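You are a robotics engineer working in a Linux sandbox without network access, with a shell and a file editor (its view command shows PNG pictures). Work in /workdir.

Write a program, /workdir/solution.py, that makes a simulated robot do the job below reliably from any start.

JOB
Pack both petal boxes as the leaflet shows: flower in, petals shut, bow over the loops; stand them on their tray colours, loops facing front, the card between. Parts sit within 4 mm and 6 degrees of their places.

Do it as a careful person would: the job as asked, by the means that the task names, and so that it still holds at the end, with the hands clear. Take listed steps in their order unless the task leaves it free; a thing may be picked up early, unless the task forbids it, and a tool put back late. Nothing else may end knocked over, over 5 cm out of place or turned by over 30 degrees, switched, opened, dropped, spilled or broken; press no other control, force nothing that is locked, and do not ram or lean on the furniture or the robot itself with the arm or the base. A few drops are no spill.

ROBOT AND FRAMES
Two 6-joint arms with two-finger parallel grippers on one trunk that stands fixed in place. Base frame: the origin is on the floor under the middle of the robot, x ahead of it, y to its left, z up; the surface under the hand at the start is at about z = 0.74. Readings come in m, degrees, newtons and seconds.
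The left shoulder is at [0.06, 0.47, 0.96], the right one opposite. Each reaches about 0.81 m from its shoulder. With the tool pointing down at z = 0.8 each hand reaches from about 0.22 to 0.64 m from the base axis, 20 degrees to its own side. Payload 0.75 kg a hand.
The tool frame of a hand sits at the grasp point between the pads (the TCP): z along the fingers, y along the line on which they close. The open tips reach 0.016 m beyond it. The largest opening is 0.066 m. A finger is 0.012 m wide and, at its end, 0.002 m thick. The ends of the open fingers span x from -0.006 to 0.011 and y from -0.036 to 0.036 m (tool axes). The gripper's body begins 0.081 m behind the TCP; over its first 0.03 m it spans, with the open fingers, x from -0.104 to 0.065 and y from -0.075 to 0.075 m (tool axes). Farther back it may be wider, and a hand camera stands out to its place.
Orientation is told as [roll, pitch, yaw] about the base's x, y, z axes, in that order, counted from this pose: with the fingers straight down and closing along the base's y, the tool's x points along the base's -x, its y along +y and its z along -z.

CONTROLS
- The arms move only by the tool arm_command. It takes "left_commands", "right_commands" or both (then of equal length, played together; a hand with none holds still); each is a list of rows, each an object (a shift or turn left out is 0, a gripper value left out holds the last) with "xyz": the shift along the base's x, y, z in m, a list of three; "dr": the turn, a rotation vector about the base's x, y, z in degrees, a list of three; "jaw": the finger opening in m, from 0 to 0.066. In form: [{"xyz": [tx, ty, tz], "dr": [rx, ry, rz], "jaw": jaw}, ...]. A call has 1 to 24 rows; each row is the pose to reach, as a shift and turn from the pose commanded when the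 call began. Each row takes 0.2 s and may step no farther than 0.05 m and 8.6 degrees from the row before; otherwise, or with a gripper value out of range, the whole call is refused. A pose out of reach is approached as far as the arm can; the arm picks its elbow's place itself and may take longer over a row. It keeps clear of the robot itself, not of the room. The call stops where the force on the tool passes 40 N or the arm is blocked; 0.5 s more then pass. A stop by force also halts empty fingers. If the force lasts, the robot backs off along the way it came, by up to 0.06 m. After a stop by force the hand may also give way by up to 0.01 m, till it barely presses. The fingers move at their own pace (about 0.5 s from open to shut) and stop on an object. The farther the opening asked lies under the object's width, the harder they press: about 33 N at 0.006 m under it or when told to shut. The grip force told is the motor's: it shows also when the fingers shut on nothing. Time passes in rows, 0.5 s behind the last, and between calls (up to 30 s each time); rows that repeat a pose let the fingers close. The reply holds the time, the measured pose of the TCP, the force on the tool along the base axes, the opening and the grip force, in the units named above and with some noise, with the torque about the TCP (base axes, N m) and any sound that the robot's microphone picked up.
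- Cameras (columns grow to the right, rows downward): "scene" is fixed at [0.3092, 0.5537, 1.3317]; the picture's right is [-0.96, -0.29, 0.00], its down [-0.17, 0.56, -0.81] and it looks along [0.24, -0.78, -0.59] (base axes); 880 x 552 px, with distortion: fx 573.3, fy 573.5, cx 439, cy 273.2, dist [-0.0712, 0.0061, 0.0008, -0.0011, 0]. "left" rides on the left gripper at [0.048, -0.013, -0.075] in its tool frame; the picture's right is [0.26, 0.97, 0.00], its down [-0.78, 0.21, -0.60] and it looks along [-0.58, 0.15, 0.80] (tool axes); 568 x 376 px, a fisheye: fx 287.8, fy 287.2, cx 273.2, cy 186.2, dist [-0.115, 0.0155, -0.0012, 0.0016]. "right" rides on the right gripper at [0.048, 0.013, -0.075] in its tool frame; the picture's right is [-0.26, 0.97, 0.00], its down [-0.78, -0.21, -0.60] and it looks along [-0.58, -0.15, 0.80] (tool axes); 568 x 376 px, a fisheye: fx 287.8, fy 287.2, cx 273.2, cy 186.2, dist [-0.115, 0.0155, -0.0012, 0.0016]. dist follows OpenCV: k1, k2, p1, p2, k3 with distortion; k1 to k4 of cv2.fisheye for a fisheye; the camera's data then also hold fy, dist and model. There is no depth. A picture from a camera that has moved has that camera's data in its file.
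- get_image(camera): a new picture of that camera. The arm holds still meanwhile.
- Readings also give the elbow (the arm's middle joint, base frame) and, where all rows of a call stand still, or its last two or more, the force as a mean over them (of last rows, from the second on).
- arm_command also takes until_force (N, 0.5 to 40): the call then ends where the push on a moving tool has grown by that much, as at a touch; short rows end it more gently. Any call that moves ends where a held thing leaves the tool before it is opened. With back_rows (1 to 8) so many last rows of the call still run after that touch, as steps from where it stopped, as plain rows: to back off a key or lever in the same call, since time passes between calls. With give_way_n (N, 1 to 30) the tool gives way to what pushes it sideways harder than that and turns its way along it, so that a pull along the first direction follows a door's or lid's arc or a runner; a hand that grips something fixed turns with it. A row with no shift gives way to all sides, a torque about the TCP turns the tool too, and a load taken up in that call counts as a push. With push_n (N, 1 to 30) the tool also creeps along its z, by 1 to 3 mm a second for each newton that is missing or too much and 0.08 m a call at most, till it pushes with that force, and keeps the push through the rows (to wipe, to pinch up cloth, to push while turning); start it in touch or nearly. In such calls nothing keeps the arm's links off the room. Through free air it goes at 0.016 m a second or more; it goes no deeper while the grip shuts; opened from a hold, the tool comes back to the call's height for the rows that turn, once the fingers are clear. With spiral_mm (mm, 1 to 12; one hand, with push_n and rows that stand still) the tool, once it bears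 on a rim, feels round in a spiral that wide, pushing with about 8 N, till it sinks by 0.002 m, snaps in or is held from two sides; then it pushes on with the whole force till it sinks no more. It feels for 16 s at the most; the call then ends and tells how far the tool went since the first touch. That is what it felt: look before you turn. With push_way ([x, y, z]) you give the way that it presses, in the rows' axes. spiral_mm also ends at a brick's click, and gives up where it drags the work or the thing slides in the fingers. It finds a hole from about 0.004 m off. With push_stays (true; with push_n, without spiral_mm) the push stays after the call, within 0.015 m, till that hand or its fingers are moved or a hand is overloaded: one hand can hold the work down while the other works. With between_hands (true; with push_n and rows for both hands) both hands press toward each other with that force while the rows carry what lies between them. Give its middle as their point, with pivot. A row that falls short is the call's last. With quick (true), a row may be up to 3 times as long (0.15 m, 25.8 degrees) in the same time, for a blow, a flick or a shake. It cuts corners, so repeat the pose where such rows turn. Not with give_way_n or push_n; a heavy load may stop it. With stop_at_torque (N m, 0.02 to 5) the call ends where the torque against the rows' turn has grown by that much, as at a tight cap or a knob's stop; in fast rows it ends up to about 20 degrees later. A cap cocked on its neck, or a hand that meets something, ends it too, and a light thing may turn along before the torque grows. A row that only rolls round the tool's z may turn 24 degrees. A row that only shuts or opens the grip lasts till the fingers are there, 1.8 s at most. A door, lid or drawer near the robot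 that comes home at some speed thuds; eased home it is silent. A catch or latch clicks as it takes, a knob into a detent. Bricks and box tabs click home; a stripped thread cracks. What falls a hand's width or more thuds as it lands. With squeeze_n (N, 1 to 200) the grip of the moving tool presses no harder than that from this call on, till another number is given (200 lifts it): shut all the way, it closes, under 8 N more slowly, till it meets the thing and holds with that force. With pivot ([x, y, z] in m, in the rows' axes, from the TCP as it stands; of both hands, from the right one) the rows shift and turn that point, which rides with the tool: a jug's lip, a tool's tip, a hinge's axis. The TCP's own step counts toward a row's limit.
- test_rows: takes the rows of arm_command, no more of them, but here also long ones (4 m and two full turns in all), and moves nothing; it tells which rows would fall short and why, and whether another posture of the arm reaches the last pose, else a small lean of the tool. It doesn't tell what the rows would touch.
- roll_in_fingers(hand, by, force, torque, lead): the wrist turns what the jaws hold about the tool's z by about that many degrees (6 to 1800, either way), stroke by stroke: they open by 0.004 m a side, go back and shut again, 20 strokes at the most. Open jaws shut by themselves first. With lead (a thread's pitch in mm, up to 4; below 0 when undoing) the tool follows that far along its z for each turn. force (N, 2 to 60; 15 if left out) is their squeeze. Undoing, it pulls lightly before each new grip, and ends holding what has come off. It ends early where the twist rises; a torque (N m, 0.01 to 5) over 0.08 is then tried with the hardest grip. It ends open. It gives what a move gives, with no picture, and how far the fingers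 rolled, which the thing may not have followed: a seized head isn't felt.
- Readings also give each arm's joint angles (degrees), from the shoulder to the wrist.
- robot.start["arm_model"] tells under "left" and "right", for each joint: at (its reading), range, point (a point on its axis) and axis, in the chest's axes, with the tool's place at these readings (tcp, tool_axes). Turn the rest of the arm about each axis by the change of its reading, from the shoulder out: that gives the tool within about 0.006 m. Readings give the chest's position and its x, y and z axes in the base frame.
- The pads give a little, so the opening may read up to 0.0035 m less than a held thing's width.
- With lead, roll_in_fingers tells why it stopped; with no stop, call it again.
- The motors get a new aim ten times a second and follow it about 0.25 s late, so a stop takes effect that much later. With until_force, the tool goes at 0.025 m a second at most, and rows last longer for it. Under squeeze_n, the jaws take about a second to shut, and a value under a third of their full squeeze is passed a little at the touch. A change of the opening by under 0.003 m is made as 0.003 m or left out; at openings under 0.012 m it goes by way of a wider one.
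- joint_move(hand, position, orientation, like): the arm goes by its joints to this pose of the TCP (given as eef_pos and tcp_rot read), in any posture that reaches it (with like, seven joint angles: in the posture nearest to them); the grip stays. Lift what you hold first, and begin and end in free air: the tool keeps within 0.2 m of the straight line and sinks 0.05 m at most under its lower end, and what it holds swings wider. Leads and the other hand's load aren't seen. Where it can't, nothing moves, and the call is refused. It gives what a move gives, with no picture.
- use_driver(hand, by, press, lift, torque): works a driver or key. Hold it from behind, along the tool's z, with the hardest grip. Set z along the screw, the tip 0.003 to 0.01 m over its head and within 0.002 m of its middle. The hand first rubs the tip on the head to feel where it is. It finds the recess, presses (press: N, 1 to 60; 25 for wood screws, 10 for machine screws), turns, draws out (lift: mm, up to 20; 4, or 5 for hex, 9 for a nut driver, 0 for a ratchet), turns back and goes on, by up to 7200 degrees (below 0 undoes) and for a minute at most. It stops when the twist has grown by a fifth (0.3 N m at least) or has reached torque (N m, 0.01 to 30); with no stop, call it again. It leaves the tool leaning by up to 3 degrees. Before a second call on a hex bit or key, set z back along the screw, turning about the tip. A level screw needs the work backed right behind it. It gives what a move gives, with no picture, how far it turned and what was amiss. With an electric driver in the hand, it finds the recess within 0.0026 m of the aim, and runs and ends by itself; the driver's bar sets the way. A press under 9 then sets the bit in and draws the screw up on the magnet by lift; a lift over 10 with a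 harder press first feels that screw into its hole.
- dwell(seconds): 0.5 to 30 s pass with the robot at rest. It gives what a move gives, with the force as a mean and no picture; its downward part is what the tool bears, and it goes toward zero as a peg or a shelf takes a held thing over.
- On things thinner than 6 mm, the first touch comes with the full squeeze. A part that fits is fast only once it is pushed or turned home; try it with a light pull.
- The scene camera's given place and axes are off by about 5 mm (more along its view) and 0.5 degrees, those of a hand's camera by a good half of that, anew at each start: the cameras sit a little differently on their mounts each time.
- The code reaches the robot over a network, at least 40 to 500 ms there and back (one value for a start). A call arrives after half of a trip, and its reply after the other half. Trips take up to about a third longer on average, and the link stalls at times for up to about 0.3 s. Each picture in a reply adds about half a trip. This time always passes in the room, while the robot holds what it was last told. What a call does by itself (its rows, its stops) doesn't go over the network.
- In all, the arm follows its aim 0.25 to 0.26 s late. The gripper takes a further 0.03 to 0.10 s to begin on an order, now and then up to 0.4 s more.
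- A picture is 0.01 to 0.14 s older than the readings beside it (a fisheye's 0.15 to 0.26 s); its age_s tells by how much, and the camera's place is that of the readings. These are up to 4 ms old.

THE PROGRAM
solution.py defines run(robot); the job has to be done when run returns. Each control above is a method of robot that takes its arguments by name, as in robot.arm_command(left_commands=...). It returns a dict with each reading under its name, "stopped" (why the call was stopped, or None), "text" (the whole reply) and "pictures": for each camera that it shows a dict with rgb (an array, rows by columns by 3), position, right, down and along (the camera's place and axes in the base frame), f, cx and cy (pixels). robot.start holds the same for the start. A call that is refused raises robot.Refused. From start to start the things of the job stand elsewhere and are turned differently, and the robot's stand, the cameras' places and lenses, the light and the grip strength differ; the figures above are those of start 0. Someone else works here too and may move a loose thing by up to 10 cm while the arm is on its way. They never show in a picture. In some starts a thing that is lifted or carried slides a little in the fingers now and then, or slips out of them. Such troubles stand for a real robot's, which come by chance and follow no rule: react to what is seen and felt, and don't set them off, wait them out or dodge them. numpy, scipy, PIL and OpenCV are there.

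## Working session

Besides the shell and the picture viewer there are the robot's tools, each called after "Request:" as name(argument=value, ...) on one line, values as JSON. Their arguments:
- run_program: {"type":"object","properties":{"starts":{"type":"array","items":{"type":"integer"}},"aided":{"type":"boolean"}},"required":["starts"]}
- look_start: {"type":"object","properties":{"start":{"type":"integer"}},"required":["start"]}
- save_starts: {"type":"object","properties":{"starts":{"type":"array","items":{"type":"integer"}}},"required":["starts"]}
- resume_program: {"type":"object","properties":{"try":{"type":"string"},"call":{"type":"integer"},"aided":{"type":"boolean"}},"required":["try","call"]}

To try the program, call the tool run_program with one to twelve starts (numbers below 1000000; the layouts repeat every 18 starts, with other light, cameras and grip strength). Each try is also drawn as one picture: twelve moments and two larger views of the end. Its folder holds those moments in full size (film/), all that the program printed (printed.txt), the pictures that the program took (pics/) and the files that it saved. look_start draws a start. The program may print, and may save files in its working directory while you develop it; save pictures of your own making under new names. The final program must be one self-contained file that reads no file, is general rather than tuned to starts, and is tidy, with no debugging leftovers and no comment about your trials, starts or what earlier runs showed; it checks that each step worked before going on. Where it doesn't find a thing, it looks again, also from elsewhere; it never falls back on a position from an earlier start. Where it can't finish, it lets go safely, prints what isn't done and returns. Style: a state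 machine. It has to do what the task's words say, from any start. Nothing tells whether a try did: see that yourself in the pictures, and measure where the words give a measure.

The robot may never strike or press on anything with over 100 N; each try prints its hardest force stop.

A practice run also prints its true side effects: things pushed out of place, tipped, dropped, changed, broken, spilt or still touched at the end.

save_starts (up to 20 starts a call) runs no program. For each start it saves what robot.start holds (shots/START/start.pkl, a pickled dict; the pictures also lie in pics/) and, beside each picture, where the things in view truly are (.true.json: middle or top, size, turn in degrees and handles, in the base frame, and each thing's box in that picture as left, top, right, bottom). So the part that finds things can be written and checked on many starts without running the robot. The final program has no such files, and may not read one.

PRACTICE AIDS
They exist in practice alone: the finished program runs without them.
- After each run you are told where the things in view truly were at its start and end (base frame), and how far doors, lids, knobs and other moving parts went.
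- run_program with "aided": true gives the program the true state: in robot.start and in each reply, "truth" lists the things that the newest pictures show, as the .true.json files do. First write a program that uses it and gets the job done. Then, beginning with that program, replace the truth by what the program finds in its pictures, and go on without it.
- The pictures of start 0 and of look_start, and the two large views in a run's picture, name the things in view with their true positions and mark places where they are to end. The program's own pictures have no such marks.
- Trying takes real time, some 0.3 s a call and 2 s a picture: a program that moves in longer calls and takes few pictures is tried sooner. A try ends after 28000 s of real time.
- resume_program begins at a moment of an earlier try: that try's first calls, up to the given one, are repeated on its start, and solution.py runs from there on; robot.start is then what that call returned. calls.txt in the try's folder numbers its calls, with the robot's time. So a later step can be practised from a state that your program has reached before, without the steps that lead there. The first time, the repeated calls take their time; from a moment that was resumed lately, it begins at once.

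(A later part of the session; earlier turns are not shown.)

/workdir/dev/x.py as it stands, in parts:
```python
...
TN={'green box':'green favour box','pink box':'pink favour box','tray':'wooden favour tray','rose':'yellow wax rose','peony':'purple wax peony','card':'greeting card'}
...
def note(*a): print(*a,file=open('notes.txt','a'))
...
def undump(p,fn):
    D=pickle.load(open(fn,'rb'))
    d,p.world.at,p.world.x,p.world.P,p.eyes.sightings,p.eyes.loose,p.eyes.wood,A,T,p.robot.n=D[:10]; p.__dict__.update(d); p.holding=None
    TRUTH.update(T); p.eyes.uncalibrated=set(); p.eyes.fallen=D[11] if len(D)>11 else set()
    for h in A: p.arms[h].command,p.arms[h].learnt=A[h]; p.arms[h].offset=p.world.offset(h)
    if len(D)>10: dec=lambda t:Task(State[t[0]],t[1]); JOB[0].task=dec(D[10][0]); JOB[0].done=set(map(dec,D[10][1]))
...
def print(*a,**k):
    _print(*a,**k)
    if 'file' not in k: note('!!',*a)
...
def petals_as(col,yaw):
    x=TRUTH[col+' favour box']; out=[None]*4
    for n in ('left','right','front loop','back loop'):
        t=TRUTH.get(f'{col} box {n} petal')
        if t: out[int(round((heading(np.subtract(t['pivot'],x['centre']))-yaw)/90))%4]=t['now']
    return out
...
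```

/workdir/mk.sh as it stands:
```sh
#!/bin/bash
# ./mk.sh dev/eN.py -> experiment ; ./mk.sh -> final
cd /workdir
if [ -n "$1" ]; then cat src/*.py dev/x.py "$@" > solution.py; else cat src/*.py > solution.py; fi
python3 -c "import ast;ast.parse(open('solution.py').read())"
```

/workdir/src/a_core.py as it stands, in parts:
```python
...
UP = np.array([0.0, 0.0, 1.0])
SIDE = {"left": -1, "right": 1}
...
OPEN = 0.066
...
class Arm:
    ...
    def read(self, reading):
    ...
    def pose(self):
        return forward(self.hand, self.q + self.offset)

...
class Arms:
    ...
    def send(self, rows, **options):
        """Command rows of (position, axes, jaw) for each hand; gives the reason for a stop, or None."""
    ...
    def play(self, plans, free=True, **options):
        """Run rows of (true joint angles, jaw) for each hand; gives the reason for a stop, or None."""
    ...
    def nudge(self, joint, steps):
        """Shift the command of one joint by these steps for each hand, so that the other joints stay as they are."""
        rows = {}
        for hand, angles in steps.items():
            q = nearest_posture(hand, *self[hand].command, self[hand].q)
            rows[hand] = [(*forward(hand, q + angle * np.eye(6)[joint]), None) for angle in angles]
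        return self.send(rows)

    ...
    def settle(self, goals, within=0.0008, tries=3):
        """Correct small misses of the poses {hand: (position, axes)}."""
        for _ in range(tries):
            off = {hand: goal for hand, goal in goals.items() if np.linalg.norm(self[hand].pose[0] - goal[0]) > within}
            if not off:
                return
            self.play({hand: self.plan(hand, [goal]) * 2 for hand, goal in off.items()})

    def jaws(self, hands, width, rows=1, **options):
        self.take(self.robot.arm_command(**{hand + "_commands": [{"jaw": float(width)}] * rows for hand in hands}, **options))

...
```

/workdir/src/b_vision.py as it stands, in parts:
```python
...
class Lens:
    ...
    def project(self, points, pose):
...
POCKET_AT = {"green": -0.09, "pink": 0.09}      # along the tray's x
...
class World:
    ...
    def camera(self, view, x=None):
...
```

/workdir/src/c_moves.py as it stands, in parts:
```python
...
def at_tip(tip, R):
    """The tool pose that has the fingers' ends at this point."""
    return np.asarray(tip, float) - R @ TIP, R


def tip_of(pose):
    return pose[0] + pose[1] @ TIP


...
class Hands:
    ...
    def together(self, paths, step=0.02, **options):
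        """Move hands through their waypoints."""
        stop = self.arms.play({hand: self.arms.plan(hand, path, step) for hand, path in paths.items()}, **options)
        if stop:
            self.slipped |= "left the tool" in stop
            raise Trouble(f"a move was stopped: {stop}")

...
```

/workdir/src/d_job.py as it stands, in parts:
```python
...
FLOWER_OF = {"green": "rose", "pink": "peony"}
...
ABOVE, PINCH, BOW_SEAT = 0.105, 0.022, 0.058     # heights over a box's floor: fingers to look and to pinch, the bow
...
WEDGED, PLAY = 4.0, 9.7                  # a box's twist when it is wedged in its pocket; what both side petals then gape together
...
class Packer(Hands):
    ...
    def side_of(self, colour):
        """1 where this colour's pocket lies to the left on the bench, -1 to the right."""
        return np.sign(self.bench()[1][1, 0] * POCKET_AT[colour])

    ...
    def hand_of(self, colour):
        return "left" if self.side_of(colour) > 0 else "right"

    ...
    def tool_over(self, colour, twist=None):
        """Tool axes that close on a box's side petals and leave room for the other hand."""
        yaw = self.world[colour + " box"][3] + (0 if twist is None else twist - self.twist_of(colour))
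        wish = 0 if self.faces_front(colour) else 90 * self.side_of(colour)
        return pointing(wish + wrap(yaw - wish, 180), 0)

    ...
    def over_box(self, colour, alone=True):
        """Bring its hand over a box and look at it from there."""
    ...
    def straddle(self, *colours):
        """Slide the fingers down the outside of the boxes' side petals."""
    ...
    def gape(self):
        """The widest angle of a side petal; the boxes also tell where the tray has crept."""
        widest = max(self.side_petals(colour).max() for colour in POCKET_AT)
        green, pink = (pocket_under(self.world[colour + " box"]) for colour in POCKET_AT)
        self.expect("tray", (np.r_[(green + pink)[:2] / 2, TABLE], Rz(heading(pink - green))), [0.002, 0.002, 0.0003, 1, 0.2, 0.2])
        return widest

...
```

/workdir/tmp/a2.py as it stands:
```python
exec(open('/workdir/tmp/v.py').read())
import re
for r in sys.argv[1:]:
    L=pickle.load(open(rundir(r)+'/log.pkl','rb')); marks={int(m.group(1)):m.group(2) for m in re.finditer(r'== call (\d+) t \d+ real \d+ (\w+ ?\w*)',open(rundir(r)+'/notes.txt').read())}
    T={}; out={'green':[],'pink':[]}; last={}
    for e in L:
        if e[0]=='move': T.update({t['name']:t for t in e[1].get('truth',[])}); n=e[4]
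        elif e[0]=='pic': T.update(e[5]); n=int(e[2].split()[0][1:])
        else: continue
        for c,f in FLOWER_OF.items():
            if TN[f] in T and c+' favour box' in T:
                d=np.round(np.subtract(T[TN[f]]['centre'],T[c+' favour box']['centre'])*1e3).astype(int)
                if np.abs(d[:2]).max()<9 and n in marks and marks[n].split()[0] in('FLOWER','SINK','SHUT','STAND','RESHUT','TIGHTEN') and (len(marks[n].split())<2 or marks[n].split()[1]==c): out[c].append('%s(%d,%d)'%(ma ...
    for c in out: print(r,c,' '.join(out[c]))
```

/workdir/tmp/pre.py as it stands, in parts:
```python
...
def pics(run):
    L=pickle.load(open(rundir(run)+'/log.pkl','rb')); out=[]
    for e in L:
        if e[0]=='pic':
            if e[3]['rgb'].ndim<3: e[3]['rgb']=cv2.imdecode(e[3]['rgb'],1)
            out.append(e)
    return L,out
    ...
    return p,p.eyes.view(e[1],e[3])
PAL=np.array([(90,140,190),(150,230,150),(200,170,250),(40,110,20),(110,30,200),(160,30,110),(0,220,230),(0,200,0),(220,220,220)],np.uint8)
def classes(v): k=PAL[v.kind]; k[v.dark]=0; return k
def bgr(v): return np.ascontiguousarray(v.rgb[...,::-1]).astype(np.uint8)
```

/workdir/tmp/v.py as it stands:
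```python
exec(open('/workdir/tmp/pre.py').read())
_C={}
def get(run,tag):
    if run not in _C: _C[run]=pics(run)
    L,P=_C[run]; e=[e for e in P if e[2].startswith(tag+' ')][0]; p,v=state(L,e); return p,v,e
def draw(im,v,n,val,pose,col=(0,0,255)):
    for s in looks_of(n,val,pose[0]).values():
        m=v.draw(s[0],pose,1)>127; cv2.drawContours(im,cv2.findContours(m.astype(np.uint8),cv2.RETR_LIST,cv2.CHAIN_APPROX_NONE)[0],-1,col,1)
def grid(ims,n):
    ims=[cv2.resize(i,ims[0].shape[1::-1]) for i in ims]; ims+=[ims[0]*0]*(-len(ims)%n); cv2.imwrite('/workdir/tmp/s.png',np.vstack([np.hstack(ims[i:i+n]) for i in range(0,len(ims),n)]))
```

View /workdir/tmp/leaf.png

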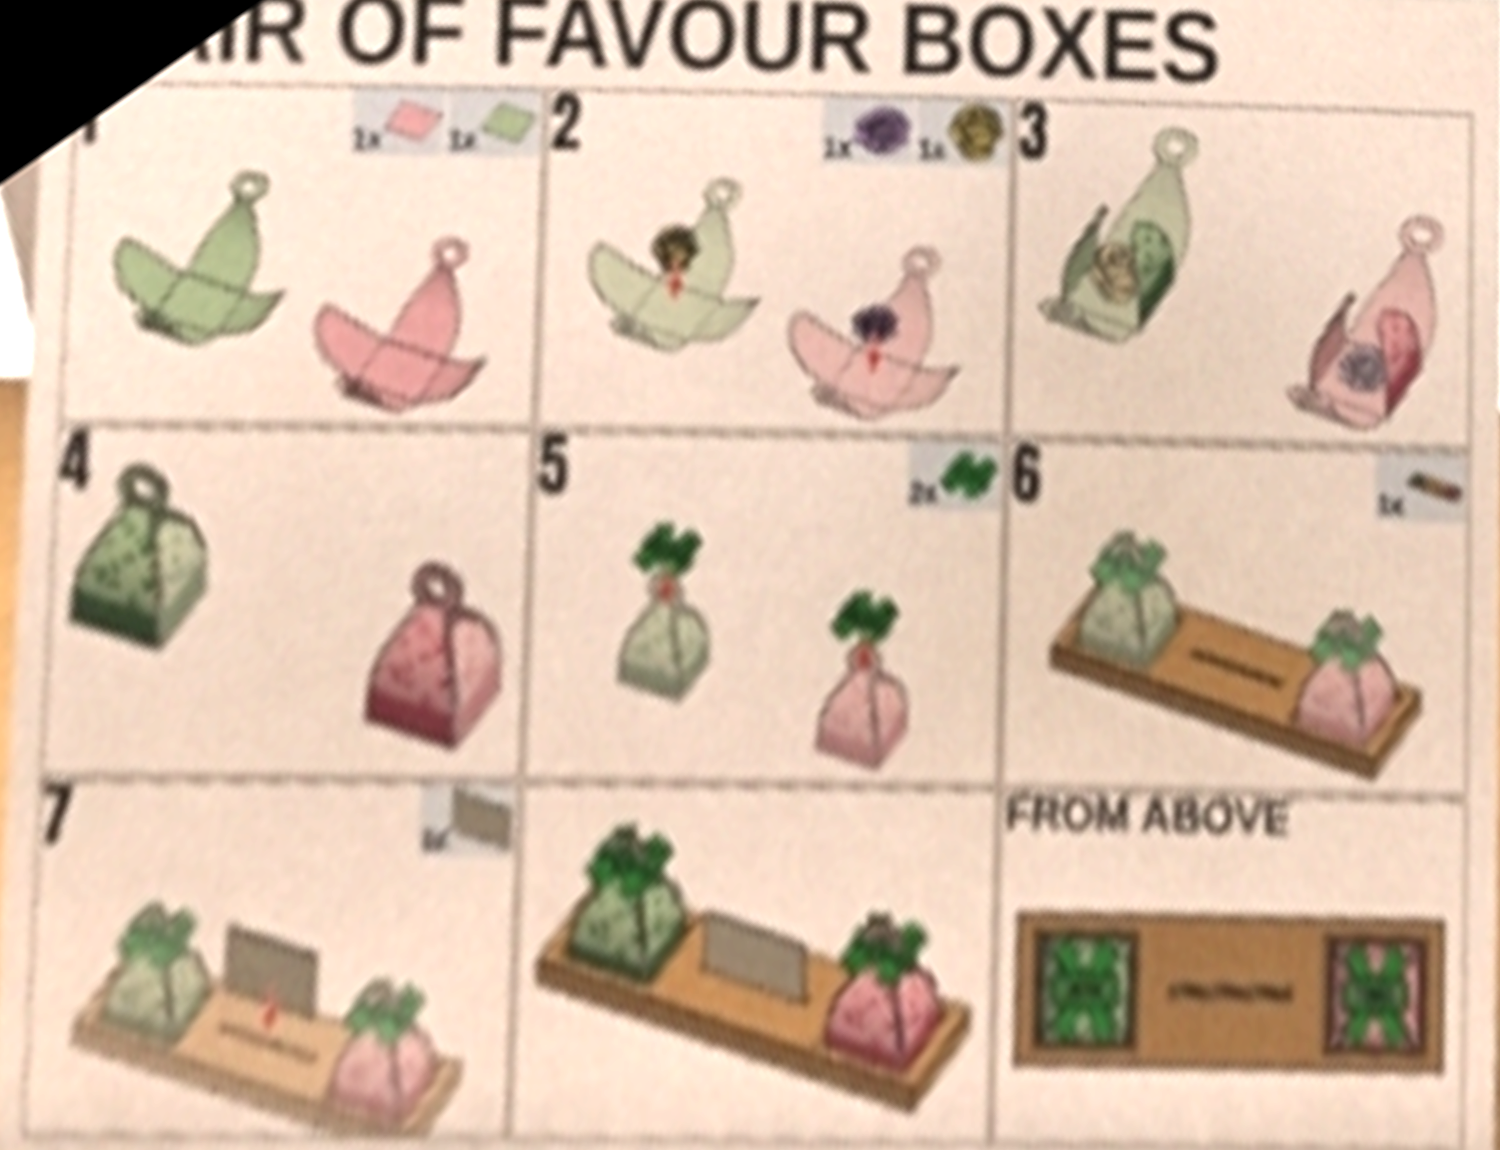

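```bash
cd /workdir && ls runs/010*/pics | head -30; ls runs/050_start121/film
```

```text
000_left.json
000_left.png
000_right.json
000_right.png
000_scene.json
000_scene.png
004_left.json
004_left.png
010_left.json
010_left.png
016_left.json
016_left.png
022_right.json
022_right.png
028_right.json
028_right.png
034_right.json
034_right.png
039_right.json
039_right.png
047_left.json
047_left.png
049_left.json
049_left.png
051_left.json
051_left.png
054_left.json
054_left.png
00_0s.png
01_26s.png
02_59s.png
03_87s.png
04_113s.png
05_134s.png
06_182s.png
07_237s.png
08_299s.png
09_375s.png
10_492s.png
11_575s.png
```

```bash
cd /workdir && grep -n -B3 -A1 'does not show' runs/050_start118/notes.txt | cut -c1-220 | head -24; echo; grep -n -B3 'does not show' runs/050_start120/notes.txt | cut -c1-220; grep -B6 'not where it was' runs/050_start120/notes.txt | cut -c1-200; python3 tmp/a2.py 50:117 50:118 50:119 50:120 50:121 50:123
```

```text
84-  c327 r pink box: fit 56 sight 50 sur 0 [332.5 -91.8 746.  178.3   0.    0.   -0.3  15.1   0.   14.9] true [333 -95 746] yaw 1.0 tilt 0.0 [-0.0, 21.7, -0.0, 8.0]
85-  c327 r pink box: fit 60 sight 50 sur 1 [332.  -93.6 746.  178.9  -0.    0.   -0.2  13.4   0.   16.5] true [333 -95 746] yaw 1.0 tilt 0.0 [-0.0, 21.7, -0.0, 8.0]
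86-  c327 r pink box: fit 60 sight 55 sur 0 [332.5 -92.  746.  178.5   0.    0.    0.1  14.8   0.   15. ] true [333 -95 746] yaw 1.0 tilt 0.0 [-0.0, 21.7, -0.0, 8.0]
87:!! STAND: the pink box does not show on the tray
88-== call 327 t 642 real 807 STAND pink -> RECOVER
--
95-  c334 r pink box: fit 60 sight 53 sur 0 [333.8 -90.  746.  179.8  -0.   -0.    2.9  15.    0.   15. ] true [333 -95 746] yaw 1.0 tilt 0.0 [-0.0, 21.7, -0.0, 8.0]
96-  c334 r pink box: fit 52 sight 53 sur 1 [332.2 -93.6 746.  179.8  -0.    0.    0.6  12.    0.   17.7] true [333 -95 746] yaw 1.0 tilt 0.0 [-0.0, 21.7, -0.0, 8.0]
97-  c334 r pink box: fit 57 sight 54 sur 0 [333.5 -90.1 746.  179.3  -0.   -0.    1.5  14.9   0.   15.6] true [333 -95 746] yaw 1.0 tilt 0.0 [-0.0, 21.7, -0.0, 8.0]
98:!! STAND: the pink box does not show on the tray
99-== call 334 t 656 real 821 STAND pink -> RECOVER
--
112-  c344 r pink box: fit 51 sight 48 sur 0 [333.  -90.3 746.  181.   -0.   -0.    0.4  15.1   0.   15.5] true [333 -95 746] yaw 1.0 tilt 0.0 [-0.0, 21.7, -0.0, 8.0]
113-  c344 r pink box: fit 53 sight 47 sur 0 [332.7 -89.4 746.  178.9  -0.   -0.   -0.7  15.1   0.   14.2] true [333 -95 746] yaw 1.0 tilt 0.0 [-0.0, 21.7, -0.0, 8.0]
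114-  c344 r pink box: fit 51 sight 46 sur 0 [332.3 -90.1 746.  180.7  -0.   -0.   -1.3  14.6   0.   15.2] true [333 -95 746] yaw 1.0 tilt 0.0 [-0.0, 21.7, -0.0, 8.0]
115:!! RESHUT: the pink box does not show on the tray
116-== call 344 t 673 real 840 RESHUT  -> RECOVER

110-  c428 r pink box: fit 57 sight 51 sur 0 [ 334.9  -87.5  746.  -177.7   -0.    -0.     0.9   12.9    0.    14.1] true [337 -94 746] yaw -178.0 tilt 0.0 [-0.0, 7.7, -0.0, 18.8]
111-  c428 r pink box: fit 58 sight 50 sur 0 [ 335.4  -87.3  746.  -178.2   -0.    -0.     1.8   13.1    0.    14. ] true [337 -94 746] yaw -178.0 tilt 0.0 [-0.0, 7.7, -0.0, 18.8]
112-  c428 r pink box: fit 57 sight 51 sur 0 [ 334.9  -87.5  746.  -177.7   -0.    -0.     0.9   12.9    0.    14.1] true [337 -94 746] yaw -178.0 tilt 0.0 [-0.0, 7.7, -0.0, 18.8]
113:!! RESHUT: the pink box does not show on the tray
--
137-== call 508 t 736 real 979 CLEAR  -> FETCH_TRAY
138-== call 508 t 736 real 979 FETCH_TRAY  -> RESHUT
139-  c511 r pink box: fit 41 sight 59 sur 1 [ 335.2  -87.4  746.  -181.4    0.     0.     0.5    0.3    0.    -1.7] true [323 -95 746] yaw 176.0 tilt 0.0 [-0.0, 4.0, -0.0, 6.2]
140:!! RESHUT: the pink box does not show on the tray
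  c290 l green box: fit 92 sight 71 sur 0 [334.   90.9 746.  -87.   -0.    0.    0.2   6.7   0.2   5.1] true [338  87 746] yaw -87.0 tilt 0.0 [0.7, 6.4, 1.3, 5.1]
  c290 l second bow: fit 98 sight 76 sur 1 [ -4.7   0.2 -16.3  -0.6  -0.1  -0.4] true [341  57 855] yaw 94.0 tilt 0.0 
  c301 l green box: fit 86 sight 53 sur 0 [334.   90.8 746.  -86.9   0.    0.    0.1   6.7   0.2   5.2] true [338  87 746] yaw -87.0 tilt 0.0 [-0.0, 5.1, -0.0, 6.5]
  c301 l second bow: fit 85 sight 99 sur 0 [334.7  90.1 804.  -87.4  -1.1   0.6] true [338  87 810] yaw 93.0 tilt 1.0 
== call 301 t 465 real 584 BOW green -> BOW
  c305 r first bow: fit 0 sight 100 sur 0 [ 323.3 -335.9  739.8   54.4    0.     0. ] true [ 308 -243  746] yaw -140.0 tilt 0.0 
!! BOW: the first bow is not where it was
50:117 green FLOWE(0,1) SINK(0,1) SHUT(-1,1) STAND(0,0) RESHU(1,0) TIGHT(1,0) TIGHT(1,-2) TIGHT(0,-2)
50:117 pink FLOWE(0,0) SINK(0,0) SHUT(1,-1) STAND(1,1) RESHU(1,1) TIGHT(1,2) TIGHT(1,4) TIGHT(1,3)
50:118 green FLOWE(1,0) SINK(3,0) SHUT(2,0) SHUT(2,0) STAND(-1,-2) RESHU(0,-2)
50:118 pink FLOWE(0,-1) SINK(1,0) SHUT(1,0) SHUT(1,0) STAND(1,-2) STAND(1,1) STAND(1,1) RESHU(1,1)
50:119 green FLOWE(-1,1) SINK(0,1) SHUT(1,1) STAND(0,0) RESHU(-1,1) TIGHT(-1,1) TIGHT(-2,1)
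50:119 pink FLOWE(1,0) SINK(1,0) SHUT(1,0) STAND(0,-1) RESHU(0,-2) TIGHT(0,-3) TIGHT(0,-3)
50:120 green FLOWE(1,1) SINK(2,2) SHUT(1,2) SHUT(1,2) STAND(2,-2) RESHU(2,-1) RESHU(2,-3) RESHU(2,-3)
50:120 pink FLOWE(0,-1) SINK(3,2) SHUT(2,2) SHUT(0,0) STAND(0,0) RESHU(0,0) RESHU(1,-3) RESHU(1,-3)
50:121 green FLOWE(-1,1) SINK(-2,1) SHUT(-2,0) STAND(1,2) RESHU(0,1) TIGHT(1,0)
50:121 pink FLOWE(0,1) SINK(1,3) SHUT(2,3) STAND(-3,2) RESHU(-3,3) TIGHT(-3,3)
50:123 green FLOWE(0,0) SINK(0,0) SHUT(0,0) STAND(0,0) RESHU(0,0) TIGHT(0,-1) TIGHT(0,-1)
50:123 pink FLOWE(0,1) SINK(0,1) SHUT(0,2) STAND(-1,0) RESHU(-1,1) TIGHT(-2,2) TIGHT(-2,2)
```

```bash
cd /workdir && sed -n 108,136p runs/050_start120/notes.txt | cut -c1-190; cat > tmp/q.py <<'E'
exec(open('/workdir/tmp/v.py').read())
ims=[]
for r,c in (('50:118','c327'),('50:118','c344'),('50:120','c428')):
    p,v,e=get(r,c); n='pink box'; pose=p.world.camera(v); im=bgr(v); draw(im,v,n,p.world[n],pose)
    uv=v.lens.project(p.world[n][:3]+UP*0.03,pose).astype(int); x0,y0=max(0,uv[0]-110),max(0,uv[1]-90)
    f=lambda a: cv2.resize(a[y0:y0+180,x0:x0+220],None,fx=2,fy=2,interpolation=cv2.INTER_NEAREST)
    ims+=[f(bgr(v)),f(im),f(classes(v))]
grid(ims,3)
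E
sed -i 's/,(220,220,220)\],np.uint8)/,(220,220,220),(0,120,160)],np.uint8)/' tmp/pre.py; python3 tmp/q.py
```

```text
  c428 r pink box: fit 59 sight 51 sur 0 [ 335.3  -87.2  746.  -178.     0.    -0.     1.3   13.3    0.    13.8] true [337 -94 746] yaw -178.0 tilt 0.0 [-0.0, 7.7, -0.0, 18.8]
  c428 r pink box: fit 58 sight 50 sur 0 [ 335.4  -87.3  746.  -178.2   -0.    -0.     1.8   13.1    0.    14. ] true [337 -94 746] yaw -178.0 tilt 0.0 [-0.0, 7.7, -0.0, 18.8]
  c428 r pink box: fit 57 sight 51 sur 0 [ 334.9  -87.5  746.  -177.7   -0.    -0.     0.9   12.9    0.    14.1] true [337 -94 746] yaw -178.0 tilt 0.0 [-0.0, 7.7, -0.0, 18.8]
  c428 r pink box: fit 58 sight 50 sur 0 [ 335.4  -87.3  746.  -178.2   -0.    -0.     1.8   13.1    0.    14. ] true [337 -94 746] yaw -178.0 tilt 0.0 [-0.0, 7.7, -0.0, 18.8]
  c428 r pink box: fit 57 sight 51 sur 0 [ 334.9  -87.5  746.  -177.7   -0.    -0.     0.9   12.9    0.    14.1] true [337 -94 746] yaw -178.0 tilt 0.0 [-0.0, 7.7, -0.0, 18.8]
!! RESHUT: the pink box does not show on the tray
== call 428 t 643 real 824 RESHUT  -> RECOVER
== call 431 t 649 real 829 RECOVER  -> SURVEY
== call 432 t 649 real 830 SURVEY  -> CLEAR
== call 432 t 649 real 830 CLEAR  -> FETCH_TRAY
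== call 432 t 649 real 830 FETCH_TRAY  -> RESHUT
  c435 r pink box: fit 62 sight 51 sur 0 [ 335.5  -87.4  746.  -179.1    0.    -0.    -0.1   12.5   -2.    15. ] true [337 -94 746] yaw -178.0 tilt 0.0 [-0.0, 7.7, -0.0, 18.8]
  c438 l green box: fit 74 sight 60 sur 1 [ 331.2   95.6  746.  -178.5   -0.    -0.    -0.1   15.    -0.9   16.5] true [334  86 746] yaw -179.0 tilt 0.0 [-0.0, 8.7, -0.0, 21.2]
  G c450 t674 g [6.1 4.6] true [-0.0, 5.8, -0.0, 4.4] yaw -176.0 -174.1 tray [0.332, -0.003] -89.0 hand [335.   96.3 784.5] card 0 fl [ 2. -2.]
  G c452 t675 p [inf inf] true [-0.0, 3.2, -0.0, 1.8] yaw 177.0 177.9 tray [0.332, -0.003] -89.0 hand [336.1 -94.8 781.7] card 0 fl [-1.  0.]
  G c460 t683 g [5.9 4.9] true [-0.0, 5.8, -0.0, 4.4] yaw -176.0 -174.7 tray [0.331, -0.004] -90.0 hand [331.   93.9 784.1] card 0 fl [ 2. -2.]
  G c462 t685 p [inf inf] true [-0.0, 4.3, -0.0, 0.9] yaw 176.0 178.4 tray [0.331, -0.004] -90.0 hand [334.6 -95.  781.1] card 0 fl [-1.  0.]
  G c470 t693 g [6.7 4.3] true [-0.0, 6.2, -0.0, 3.9] yaw -176.0 -174.4 tray [0.329, -0.004] -90.0 hand [330.7  93.1 784.7] card 0 fl [ 2. -3.]
  G c472 t695 p [inf inf] true [-0.0, 2.7, -0.0, 7.5] yaw 176.0 178.5 tray [0.329, -0.004] -90.0 hand [336.7 -94.8 780.8] card 0 fl [ 0. -1.]
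  G c480 t704 g [8.  4.3] true [-0.0, 7.5, -0.0, 3.8] yaw -176.0 -174.4 tray [0.327, -0.004] -90.0 hand [328.3  93.3 784.2] card 0 fl [ 2. -4.]
  G c482 t705 p [inf inf] true [-0.0, 4.5, -0.0, 5.7] yaw 176.0 179.0 tray [0.327, -0.004] -90.0 hand [336.9 -93.2 783.6] card 0 fl [ 0. -1.]
  G c490 t714 g [6.7 4.8] true [-0.0, 6.2, -0.0, 4.5] yaw -176.0 -173.9 tray [0.325, -0.005] -90.0 hand [327.6  93.2 784.4] card 0 fl [ 2. -3.]
  G c492 t715 p [inf inf] true [-0.0, 2.9, -0.0, 9.1] yaw 177.0 179.5 tray [0.325, -0.005] -90.0 hand [337.8 -94.7 782.8] card 0 fl [ 0. -3.]
  G c500 t723 g [5.9 4.8] true [-0.0, 5.4, -0.0, 4.5] yaw -176.0 -173.3 tray [0.323, -0.005] -90.0 hand [324.9  93.  784.8] card 0 fl [ 2. -3.]
  G c502 t724 p [inf inf] true [-0.0, 3.9, -0.0, 6.0] yaw 176.0 -179.8 tray [0.323, -0.005] -90.0 hand [337.  -93.9 782.9] card 0 fl [ 1. -3.]
!! RESHUT: the petals do not stay shut
== call 503 t 726 real 970 RESHUT  -> RECOVER
== call 507 t 736 real 977 RECOVER  -> SURVEY
== call 508 t 736 real 979 SURVEY  -> CLEAR
```

View /workdir/tmp/s.png

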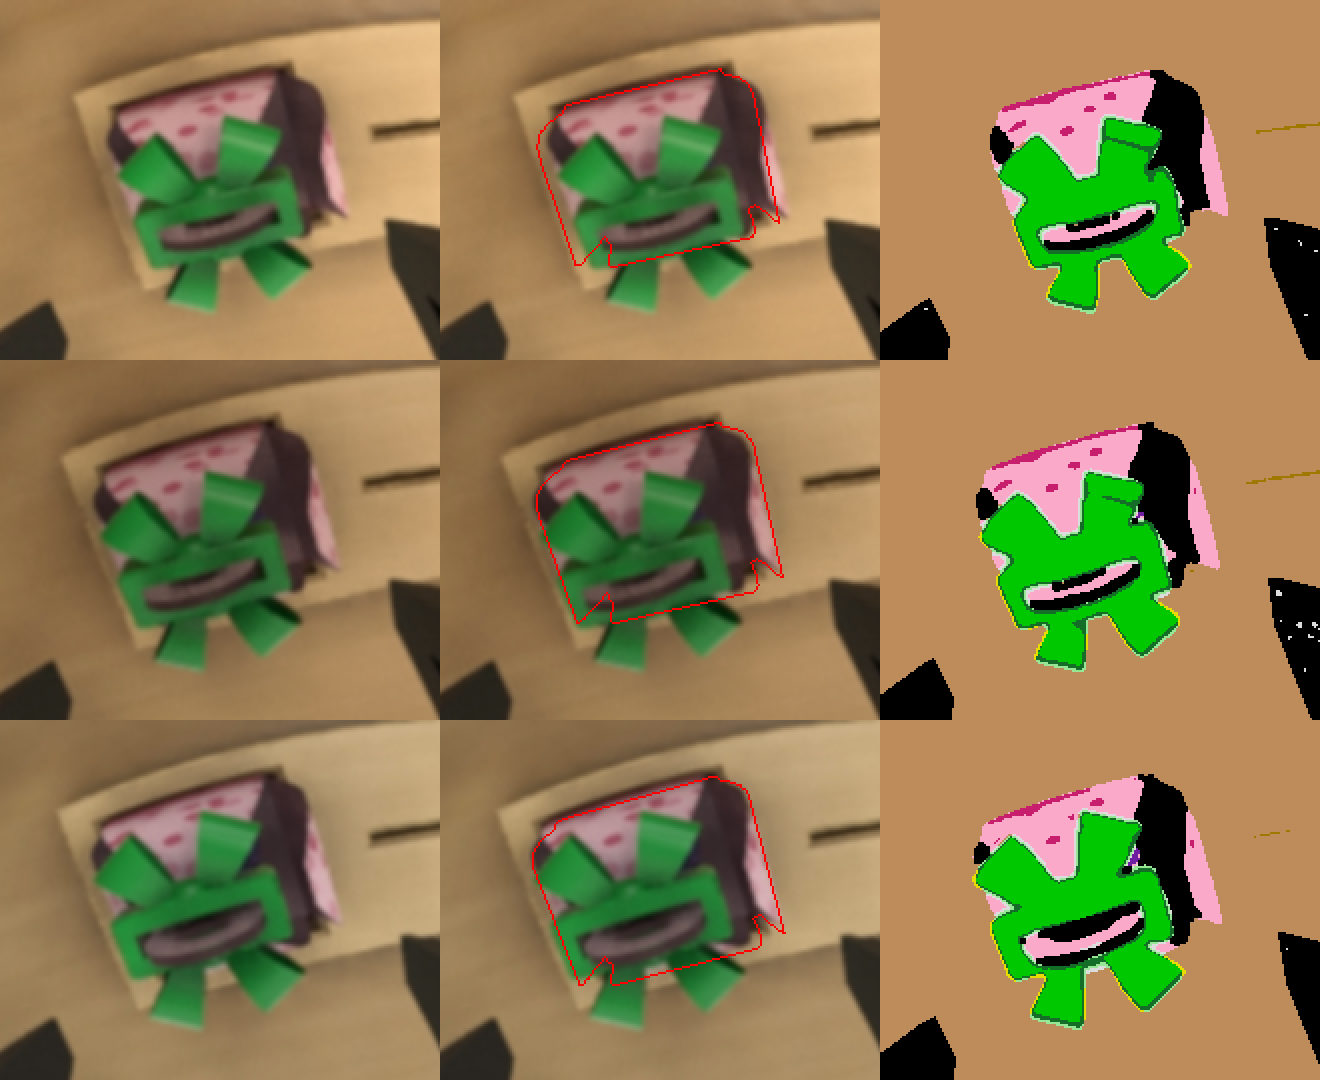

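```bash
cd /workdir && cat > tmp/q.py <<'E'
exec(open('/workdir/tmp/v.py').read())
L,P=pics('50:120'); T={}
for m in L:
    if m[0]=='move' and m[1].get('truth'):
        for t in m[1]['truth']: T[t['name']]=t
        if 438<=m[4]<=472:
            b=T['pink favour box']; t=T['wooden favour tray']
            print(m[4],m[2][:3],b['centre'],b['yaw'],b['tilt'],[T['pink box %s petal'%k]['now'] for k in('left','right','front loop','back loop')],t['centre'],t['yaw'],t['tilt'],'w',m[1]['right_gripper_width'],m[1]['right_wrist_force'])
ims=[]
for c in ('c452','c462','c472','c450'):
    p,v,e=get('50:120',c); n='pink box' if v.camera=='right' else 'green box'; pose=p.world.camera(v); im=bgr(v); draw(im,v,n,p.world[n],pose); ims.append(im)
grid(ims,2)
E
python3 tmp/q.py
```

```text
439 arm [0.337, -0.095, 0.746] -179.0 0 [0.7, -0.0, -0.0, -0.0] [0.336, -0.003, 0.749] -89.0 0 w 0.0638 [-0.3, 0.4, 2.0]
440 arm [0.337, -0.095, 0.746] -179.0 0 [1.0, 11.3, -0.0, -0.0] [0.336, -0.003, 0.749] -89.0 0 w 0.0637 [-5.2, -5.9, 2.1]
441 arm [0.337, -0.095, 0.746] -179.0 0 [1.2, 19.3, -0.0, -0.0] [0.336, -0.003, 0.749] -89.0 0 w 0.0637 [-3.1, -5.1, 1.7]
442 arm [0.337, -0.095, 0.746] -179.0 0 [1.3, 14.8, -0.0, -0.0] [0.336, -0.003, 0.749] -89.0 0 w 0.0637 [-0.5, -0.4, -4.4]
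443 arm [0.337, -0.095, 0.746] -179.0 0 [1.6, 13.8, -0.0, -0.0] [0.336, -0.003, 0.749] -89.0 0 w 0.0637 [-1.0, -1.2, 2.0]
444 arm [0.337, -0.093, 0.746] -178.0 0 [-0.0, -0.0, -0.0, -0.0] [0.336, -0.003, 0.749] -89.0 0 w 0.0538 [0.7, 0.1, 3.0]
445 arm [0.333, -0.093, 0.746] 175.0 1 [-0.0, -0.0, -0.0, -0.0] [0.332, -0.003, 0.749] -90.0 0 w 0.0533 [6.8, 8.3, 0.8]
446 arm [0.332, -0.094, 0.746] 175.0 1 [-0.0, -0.0, -0.0, -0.0] [0.331, -0.003, 0.749] -90.0 0 w 0.0533 [5.0, 6.6, -0.3]
447 arm [0.332, -0.094, 0.747] 176.0 0 [-0.0, -0.0, -0.0, -0.0] [0.331, -0.003, 0.749] -90.0 0 w 0.0542 [4.0, 6.3, -0.7]
448 arm [0.333, -0.094, 0.746] 177.0 0 [2.9, 3.0, -0.0, -0.0] [0.332, -0.003, 0.749] -89.0 0 w 0.0659 [2.8, 4.7, -0.5]
449 dwe [0.333, -0.094, 0.746] 177.0 0 [3.1, 2.4, -0.0, -0.0] [0.332, -0.003, 0.749] -89.0 0 w 0.0659 [3.2, 5.2, -1.5]
451 dwe [0.333, -0.094, 0.746] 177.0 0 [3.2, 1.9, -0.0, -0.0] [0.332, -0.003, 0.749] -89.0 0 w 0.0659 [2.6, 4.2, -0.7]
453 arm [0.333, -0.094, 0.746] 177.0 0 [3.4, 7.3, -0.0, -0.0] [0.332, -0.003, 0.749] -89.0 0 w 0.0659 [-3.7, -6.5, 1.3]
454 arm [0.333, -0.092, 0.746] 177.0 0 [-0.0, -0.0, -0.0, -0.0] [0.332, -0.003, 0.749] -89.0 0 w 0.0545 [-5.1, -5.9, 2.6]
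455 arm [0.331, -0.094, 0.747] 175.0 0 [-0.0, -0.0, -0.0, -0.0] [0.331, -0.003, 0.749] -90.0 0 w 0.0542 [2.8, 6.2, -1.3]
456 arm [0.331, -0.094, 0.747] 175.0 0 [-0.0, -0.0, -0.0, -0.0] [0.331, -0.004, 0.749] -90.0 0 w 0.0542 [2.5, 4.9, -1.7]
457 arm [0.331, -0.094, 0.746] 175.0 0 [-0.0, -0.0, -0.0, -0.0] [0.331, -0.004, 0.749] -90.0 0 w 0.0549 [5.3, 8.5, 1.1]
458 arm [0.331, -0.094, 0.746] 176.0 0 [4.2, 1.1, -0.0, -0.0] [0.331, -0.004, 0.749] -90.0 0 w 0.0659 [0.6, 0.6, -0.2]
459 dwe [0.331, -0.094, 0.746] 176.0 0 [4.3, 1.0, -0.0, -0.0] [0.331, -0.004, 0.749] -90.0 0 w 0.0659 [1.1, 0.3, -1.3]
461 dwe [0.331, -0.094, 0.746] 176.0 0 [4.3, 0.9, -0.0, -0.0] [0.331, -0.004, 0.749] -90.0 0 w 0.0659 [1.5, 0.6, -0.3]
463 arm [0.331, -0.094, 0.746] 176.0 0 [4.4, 6.7, -0.0, -0.0] [0.331, -0.004, 0.749] -90.0 0 w 0.0659 [-1.5, -2.8, 1.0]
464 arm [0.33, -0.092, 0.746] 179.0 0 [-0.0, -0.0, -0.0, -0.0] [0.331, -0.002, 0.749] -90.0 0 w 0.054 [-4.8, -6.2, 0.9]
465 arm [0.33, -0.094, 0.746] 175.0 0 [-0.0, -0.0, -0.0, -0.0] [0.33, -0.004, 0.749] -90.0 0 w 0.0538 [6.2, 8.2, -0.3]
466 arm [0.329, -0.095, 0.746] 176.0 0 [-0.0, -0.0, -0.0, -0.0] [0.329, -0.004, 0.749] -90.0 0 w 0.0538 [2.8, 4.5, -0.1]
467 arm [0.329, -0.095, 0.746] 176.0 0 [-0.0, -0.0, -0.0, -0.0] [0.329, -0.004, 0.749] -90.0 0 w 0.0545 [3.3, 5.8, -0.3]
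468 arm [0.329, -0.095, 0.746] 176.0 0 [2.4, 8.3, -0.0, -0.0] [0.329, -0.004, 0.749] -90.0 0 w 0.0659 [3.2, 4.4, -1.0]
469 dwe [0.329, -0.095, 0.746] 176.0 0 [2.5, 8.0, -0.0, -0.0] [0.329, -0.004, 0.749] -90.0 0 w 0.0659 [2.7, 3.8, -1.0]
471 dwe [0.329, -0.095, 0.746] 176.0 0 [2.7, 7.5, -0.0, -0.0] [0.329, -0.004, 0.749] -90.0 0 w 0.0659 [2.8, 3.4, -1.1]
```

View /workdir/tmp/s.png

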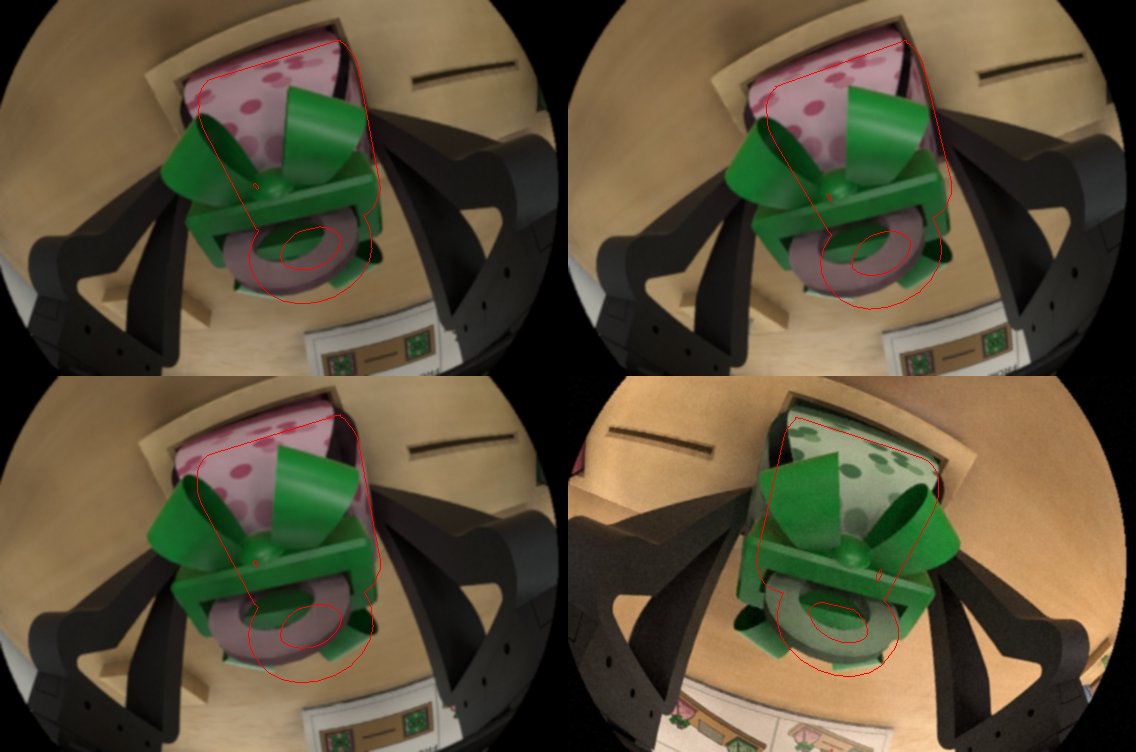

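```bash
cd /workdir && cat > dev/w.py <<'E'
def rec(p,tag):
    t=TRUTH['wooden favour tray']; out=[]
    for c in POCKET_AT:
        a=petals_as(c,0); h=p.hand_of(c); b=TRUTH[c+' favour box']
        out.append('%s d%+.1f s%.1f h%s f%s'%(c[0],(a[1]-a[3])/2,a[1]+a[3],np.round((tip_of(p.arms[h].pose)[:2]-H0[h])*1e3,1).tolist(),np.round(np.subtract(TRUTH[TN[FLOWER_OF[c]]]['centre'],b['centre'])[:2]*1e3).astype(int).tolist()))
    note('W',tag,*out,'tray',t['centre'][:2],t['yaw'])
H0={}
def ready(p):
    for colour in sorted(POCKET_AT, key=lambda colour: abs(p.arms[p.hand_of(colour)].pose[0][1])): p.over_box(colour, alone=False)
    p.straddle(*POCKET_AT); p.gape(); centre(p)
    for h in SIDE: H0[h]=tip_of(p.arms[h].pose)[:2]
def centre(p):
    goals={p.hand_of(c):at_tip(p.world[c+' box'][:3]+UP*PINCH,p.tool_over(c,WEDGED*p.side_of(c))) for c in POCKET_AT}
    p.together({h:[g,g] for h,g in goals.items()}); p.arms.settle(goals,0.0004); neutral(p)
def neutral(p): p.arms.play({h:[(p.arms[h].q+p.arms[h].offset,None)]*2 for h in SIDE},free=False)
def shift(p,d): p.arms.send({h:[(p.arms[h].command[0]+[0,d[h]/1e3,0],p.arms[h].command[1],None)] for h in SIDE})
def cyc(p,sq=20,tw=6,back=3,ease=1.5,hold=1):
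    A=p.arms; A.jaws(SIDE,0,squeeze_n=6); A.jaws(SIDE,0,squeeze_n=sq)
    A.nudge(5,{h:[tw/2,tw]+[tw]*hold for h in SIDE})
    if back: A.nudge(5,{h:[-back]*2 for h in SIDE})
    if ease: A.jaws(SIDE,0,2,squeeze_n=ease)
    A.jaws(SIDE,OPEN,2); A.nudge(5,{h:[back-tw]*2 for h in SIDE})
E
cat > dev/e50.py <<'E'
def main(p):
    undump(p,'/workdir/runs/050_start117/s358.pkl'); ready(p); rec(p,'start')
    for i in range(4): cyc(p); rec(p,'base')
    for name,kw in (('noback',dict(back=0)),('noease',dict(ease=0)),('neither',dict(back=0,ease=0)),('long',dict(hold=12)),('light',dict(sq=8,tw=4,back=1))):
        for i in range(3): cyc(p,**kw); rec(p,name)
    for d in (1,-2):
        shift(p,{'left':d,'right':-d})
        for i in range(3): cyc(p); rec(p,'diff%+d'%d)
    shift(p,{'left':1,'right':-1})
    for i in range(4): neutral(p); cyc(p); rec(p,'reneutral')
E
./mk.sh dev/w.py dev/e50.py
```

```text
(no output)
```

Request:
resume_program(try="runs/050_start117", call=358, aided=true)

```text
start 117: the program ran to its end; ended at 996 s after 218 calls; force stops 0; side effects: none; picture: runs/051_start117/film.png
truly, at the start (base frame, m): wooden favour tray middle [0.51, -0.004, 0.749], turned -80.0 degrees; green favour box middle [0.374, -0.015, 0.74], turned 61.0 degrees; yellow wax rose middle [0.258, 0.172, 0.755], turned -19.0 degrees; ribbon bow middle [0.438, 0.282, 0.746], turned 169.0 degrees; pink favour box middle [0.398, -0.227, 0.74], turned 99.0 degrees; purple wax peony middle [0.394, -0.398, 0.75], turned -135.0 degrees; ribbon bow middle [0.259, -0.261, 0.746], turned 107.0 degrees; greeting card middle [0.519, -0.218, 0.773], turned -95.0 degrees; green box back loop petal middle [0.401, 0.035, 0.757], turned to 72.1 degrees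 (shut 0.0, open 70.0); green box left petal middle [0.33, 0.009, 0.752], turned to 72.2 degrees (shut 0.0, open 70.0); pink box back loop petal middle [0.389, -0.171, 0.757], turned to 72.1 degrees (shut 0.0, open 70.0); pink box left petal middle [0.348, -0.235, 0.752], turned to 72.2 degrees (shut 0.0, open 70.0); pink box front loop petal middle [0.407, -0.283, 0.757], turned to 72.1 degrees (shut 0.0, open 70.0); pink box right petal middle [0.448, -0.219, 0.752], turned to 72.2 degrees (shut 0.0, open 70.0); green box front loop petal middle [0.346, -0.065, 0.757], turned to 72.1 degrees (shut 0.0, open 70.0); green box right petal middle [0.418, -0.039, 0.752], turned to 72.2 degrees (shut 0.0, open 70.0)
truly, at the end (base frame, m): wooden favour tray middle [0.33, -0.003, 0.749], turned -90.0 degrees; green favour box middle [0.329, 0.087, 0.746], turned -176.0 degrees; yellow wax rose middle [0.327, 0.084, 0.762], turned -127.0 degrees; ribbon bow middle [0.33, 0.087, 0.81], turned 4.0 degrees; pink favour box middle [0.33, -0.093, 0.746], turned 176.0 degrees; purple wax peony middle [0.33, -0.087, 0.757], turned -59.0 degrees; ribbon bow middle [0.329, -0.093, 0.81], turned 176.0 degrees; greeting card middle [0.33, -0.003, 0.771], turned -89.0 degrees; pink box front loop petal middle [0.351, -0.094, 0.779], turned to -0.0 degrees (shut 0.0, open 70.0); green box front loop petal middle [0.35, 0.088, 0.779], turned to -0.0 degrees (shut 0.0, open 70.0); green box back loop petal middle [0.308, 0.085, 0.779], turned to -0.0 degrees (shut 0.0, open 70.0); pink box back loop petal middle [0.309, -0.092, 0.779], turned to -0.0 degrees (shut 0.0, open 70.0); pink box left petal middle [0.328, -0.12, 0.772], turned to 4.8 degrees (shut 0.0, open 70.0); pink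 box right petal middle [0.332, -0.067, 0.772], turned to 4.9 degrees (shut 0.0, open 70.0); green box left petal middle [0.331, 0.06, 0.772], turned to 5.2 degrees (shut 0.0, open 70.0); green box right petal middle [0.327, 0.114, 0.772], turned to 5.1 degrees (shut 0.0, open 70.0)
truly, parts that move: green box back loop petal turns from 0 (shut) to 70 (open) degrees: 72.1 at the start, -0 to 72.1 on the way, -0 at the end; green box left petal turns from 0 (shut) to 70 (open) degrees: 72.2 at the start, -0 to 84 on the way, 5.2 at the end; pink box back loop petal turns from 0 (shut) to 70 (open) degrees: 72.1 at the start, -0 to 72.1 on the way, -0 at the end; pink box left petal turns from 0 (shut) to 70 (open) degrees: 72.2 at the start, -0 to 84 on the way, 4.8 at the end; pink box front loop petal turns from 0 (shut) to 70 (open) degrees: 72.1 at the start, -0 to 72.1 on the way, -0 at the end; pink box right petal turns from 0 (shut) to 70 (open) degrees: 72.2 at the start, -0 to 84 on the way, 4.9 at the end; green box front loop petal turns from 0 (shut) to 70 (open) degrees: 72.1 at the start, -0 to 72.1 on the way, -0 at the end; green box right petal turns from 0 (shut) to 70 (open) degrees: 72.2 at the start, -0 to 73.3 on the way, 5.1 at the end
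```

```bash
cd /workdir; grep -E '^W|Trace|Error|^  G' runs/051_start117/notes.txt | cut -c1-150
```

```text
  G c371 t689 g [8.9 6.4] true [-0.0, 8.2, -0.0, 6.1] yaw -176.0 -175.5 tray [0.328, -0.005] -90.0 hand [334.5  92.4 782.7] card 0 fl [0. 0.]
  G c373 t691 p [6.5 7.1] true [-0.0, 6.5, -0.0, 6.6] yaw 177.0 -3.0 tray [0.328, -0.005] -90.0 hand [337.3 -88.7 784.4] card 0 fl [1. 2.]
W start g d-0.6 s13.3 h[0.0, 0.0] f[0, 0] p d-0.1 s13.3 h[0.0, 0.0] f[1, 2] tray [0.328, -0.005] -90.0
W base g d-1.4 s12.3 h[0.4, -0.7] f[2, 0] p d+2.9 s12.4 h[-2.1, -1.2] f[1, 2] tray [0.329, -0.004] -91.0
W base g d-0.7 s9.8 h[-0.1, -1.4] f[1, 0] p d+0.0 s9.9 h[-0.8, 0.3] f[1, 2] tray [0.329, -0.004] -90.0
W base g d-1.1 s10.0 h[0.9, -1.4] f[1, 0] p d-0.4 s10.4 h[-0.1, 1.4] f[1, 2] tray [0.328, -0.004] -90.0
W base g d-0.2 s9.8 h[0.9, -1.3] f[1, 0] p d+0.1 s10.3 h[-0.6, 0.6] f[1, 3] tray [0.328, -0.004] -90.0
W noback g d-0.6 s9.8 h[0.4, -0.7] f[1, -1] p d+0.5 s9.8 h[-1.1, 0.5] f[1, 2] tray [0.327, -0.003] -90.0
W noback g d+0.2 s9.8 h[0.6, -2.7] f[1, -1] p d-0.1 s9.8 h[-0.9, 0.8] f[1, 3] tray [0.326, -0.004] -90.0
W noback g d-0.2 s9.9 h[0.8, -1.9] f[0, -1] p d-0.1 s9.8 h[-0.5, 0.9] f[1, 2] tray [0.326, -0.004] -90.0
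W noease g d-0.7 s9.8 h[0.8, -1.5] f[1, -1] p d+0.8 s10.6 h[-1.4, -0.4] f[1, 2] tray [0.326, -0.004] -90.0
W noease g d-0.2 s9.8 h[0.6, -1.7] f[1, -1] p d+0.5 s9.8 h[-0.4, 0.4] f[1, 3] tray [0.326, -0.004] -90.0
W noease g d+0.1 s9.8 h[0.7, -1.6] f[0, -1] p d+1.2 s10.1 h[-0.3, -0.9] f[1, 2] tray [0.326, -0.004] -90.0
W neither g d+0.5 s10.8 h[1.3, -0.8] f[-1, -1] p d-0.1 s9.8 h[-0.4, -0.2] f[1, 3] tray [0.328, -0.004] -92.0
W neither g d-0.5 s9.8 h[1.0, -2.4] f[-1, -2] p d+0.3 s9.8 h[-1.5, -0.2] f[1, 3] tray [0.328, -0.004] -92.0
W neither g d+1.0 s10.1 h[1.3, -1.9] f[-2, -2] p d-0.1 s9.8 h[-0.4, 0.1] f[0, 3] tray [0.33, -0.004] -92.0
W long g d+0.3 s9.8 h[0.0, -1.6] f[-1, -2] p d+1.2 s9.8 h[-0.4, 1.0] f[0, 4] tray [0.33, -0.004] -92.0
W long g d+0.2 s9.8 h[1.5, -1.7] f[-2, -2] p d-1.6 s9.9 h[-1.2, -0.0] f[0, 3] tray [0.33, -0.003] -92.0
W long g d+0.2 s9.8 h[0.2, -1.1] f[-1, -3] p d+0.9 s9.8 h[-0.2, 0.7] f[0, 4] tray [0.33, -0.003] -92.0
W light g d+0.8 s9.9 h[0.8, -1.7] f[-2, -3] p d+0.4 s9.9 h[-0.7, 0.2] f[0, 4] tray [0.329, -0.003] -91.0
W light g d+0.4 s9.8 h[1.1, -1.7] f[-1, -3] p d+1.2 s9.8 h[0.1, 0.7] f[0, 4] tray [0.329, -0.003] -91.0
W light g d+0.1 s9.8 h[0.6, -1.1] f[-1, -3] p d+0.7 s10.6 h[0.1, 0.7] f[0, 4] tray [0.329, -0.003] -91.0
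W diff+1 g d-1.9 s9.8 h[1.3, -1.1] f[-2, -3] p d-0.5 s9.9 h[-0.6, 0.5] f[0, 5] tray [0.329, -0.003] -91.0
W diff+1 g d-0.3 s10.2 h[1.2, -0.4] f[-2, -3] p d+1.2 s9.9 h[-0.4, 0.2] f[-1, 6] tray [0.329, -0.004] -91.0
W diff+1 g d-1.6 s9.9 h[0.4, -0.4] f[-2, -3] p d+2.6 s10.2 h[-1.2, -1.1] f[-1, 7] tray [0.329, -0.004] -91.0
W diff-2 g d+0.3 s10.0 h[1.0, -2.2] f[-2, -3] p d-1.5 s9.9 h[0.3, 1.0] f[-1, 7] tray [0.329, -0.004] -90.0
W diff-2 g d+0.2 s9.9 h[0.9, -2.1] f[-2, -3] p d-1.1 s9.9 h[0.3, 1.4] f[-1, 7] tray [0.329, -0.004] -90.0
W diff-2 g d+0.5 s9.8 h[1.5, -3.1] f[-2, -3] p d-1.6 s9.8 h[0.2, 1.8] f[-1, 6] tray [0.329, -0.004] -90.0
W reneutral g d+0.2 s9.7 h[2.4, -2.3] f[-2, -2] p d-0.4 s9.8 h[1.1, 1.0] f[-1, 6] tray [0.329, -0.004] -90.0
W reneutral g d-0.6 s9.8 h[2.1, -1.8] f[-2, -3] p d-0.1 s10.0 h[1.1, 1.2] f[-1, 7] tray [0.329, -0.004] -90.0
W reneutral g d+1.4 s10.1 h[1.8, -1.8] f[-2, -3] p d+0.0 s11.2 h[1.2, 1.6] f[-1, 6] tray [0.329, -0.003] -90.0
W reneutral g d-0.1 s10.3 h[1.3, -2.3] f[-2, -3] p d+0.1 s9.7 h[1.8, 2.1] f[0, 6] tray [0.33, -0.003] -90.0
```

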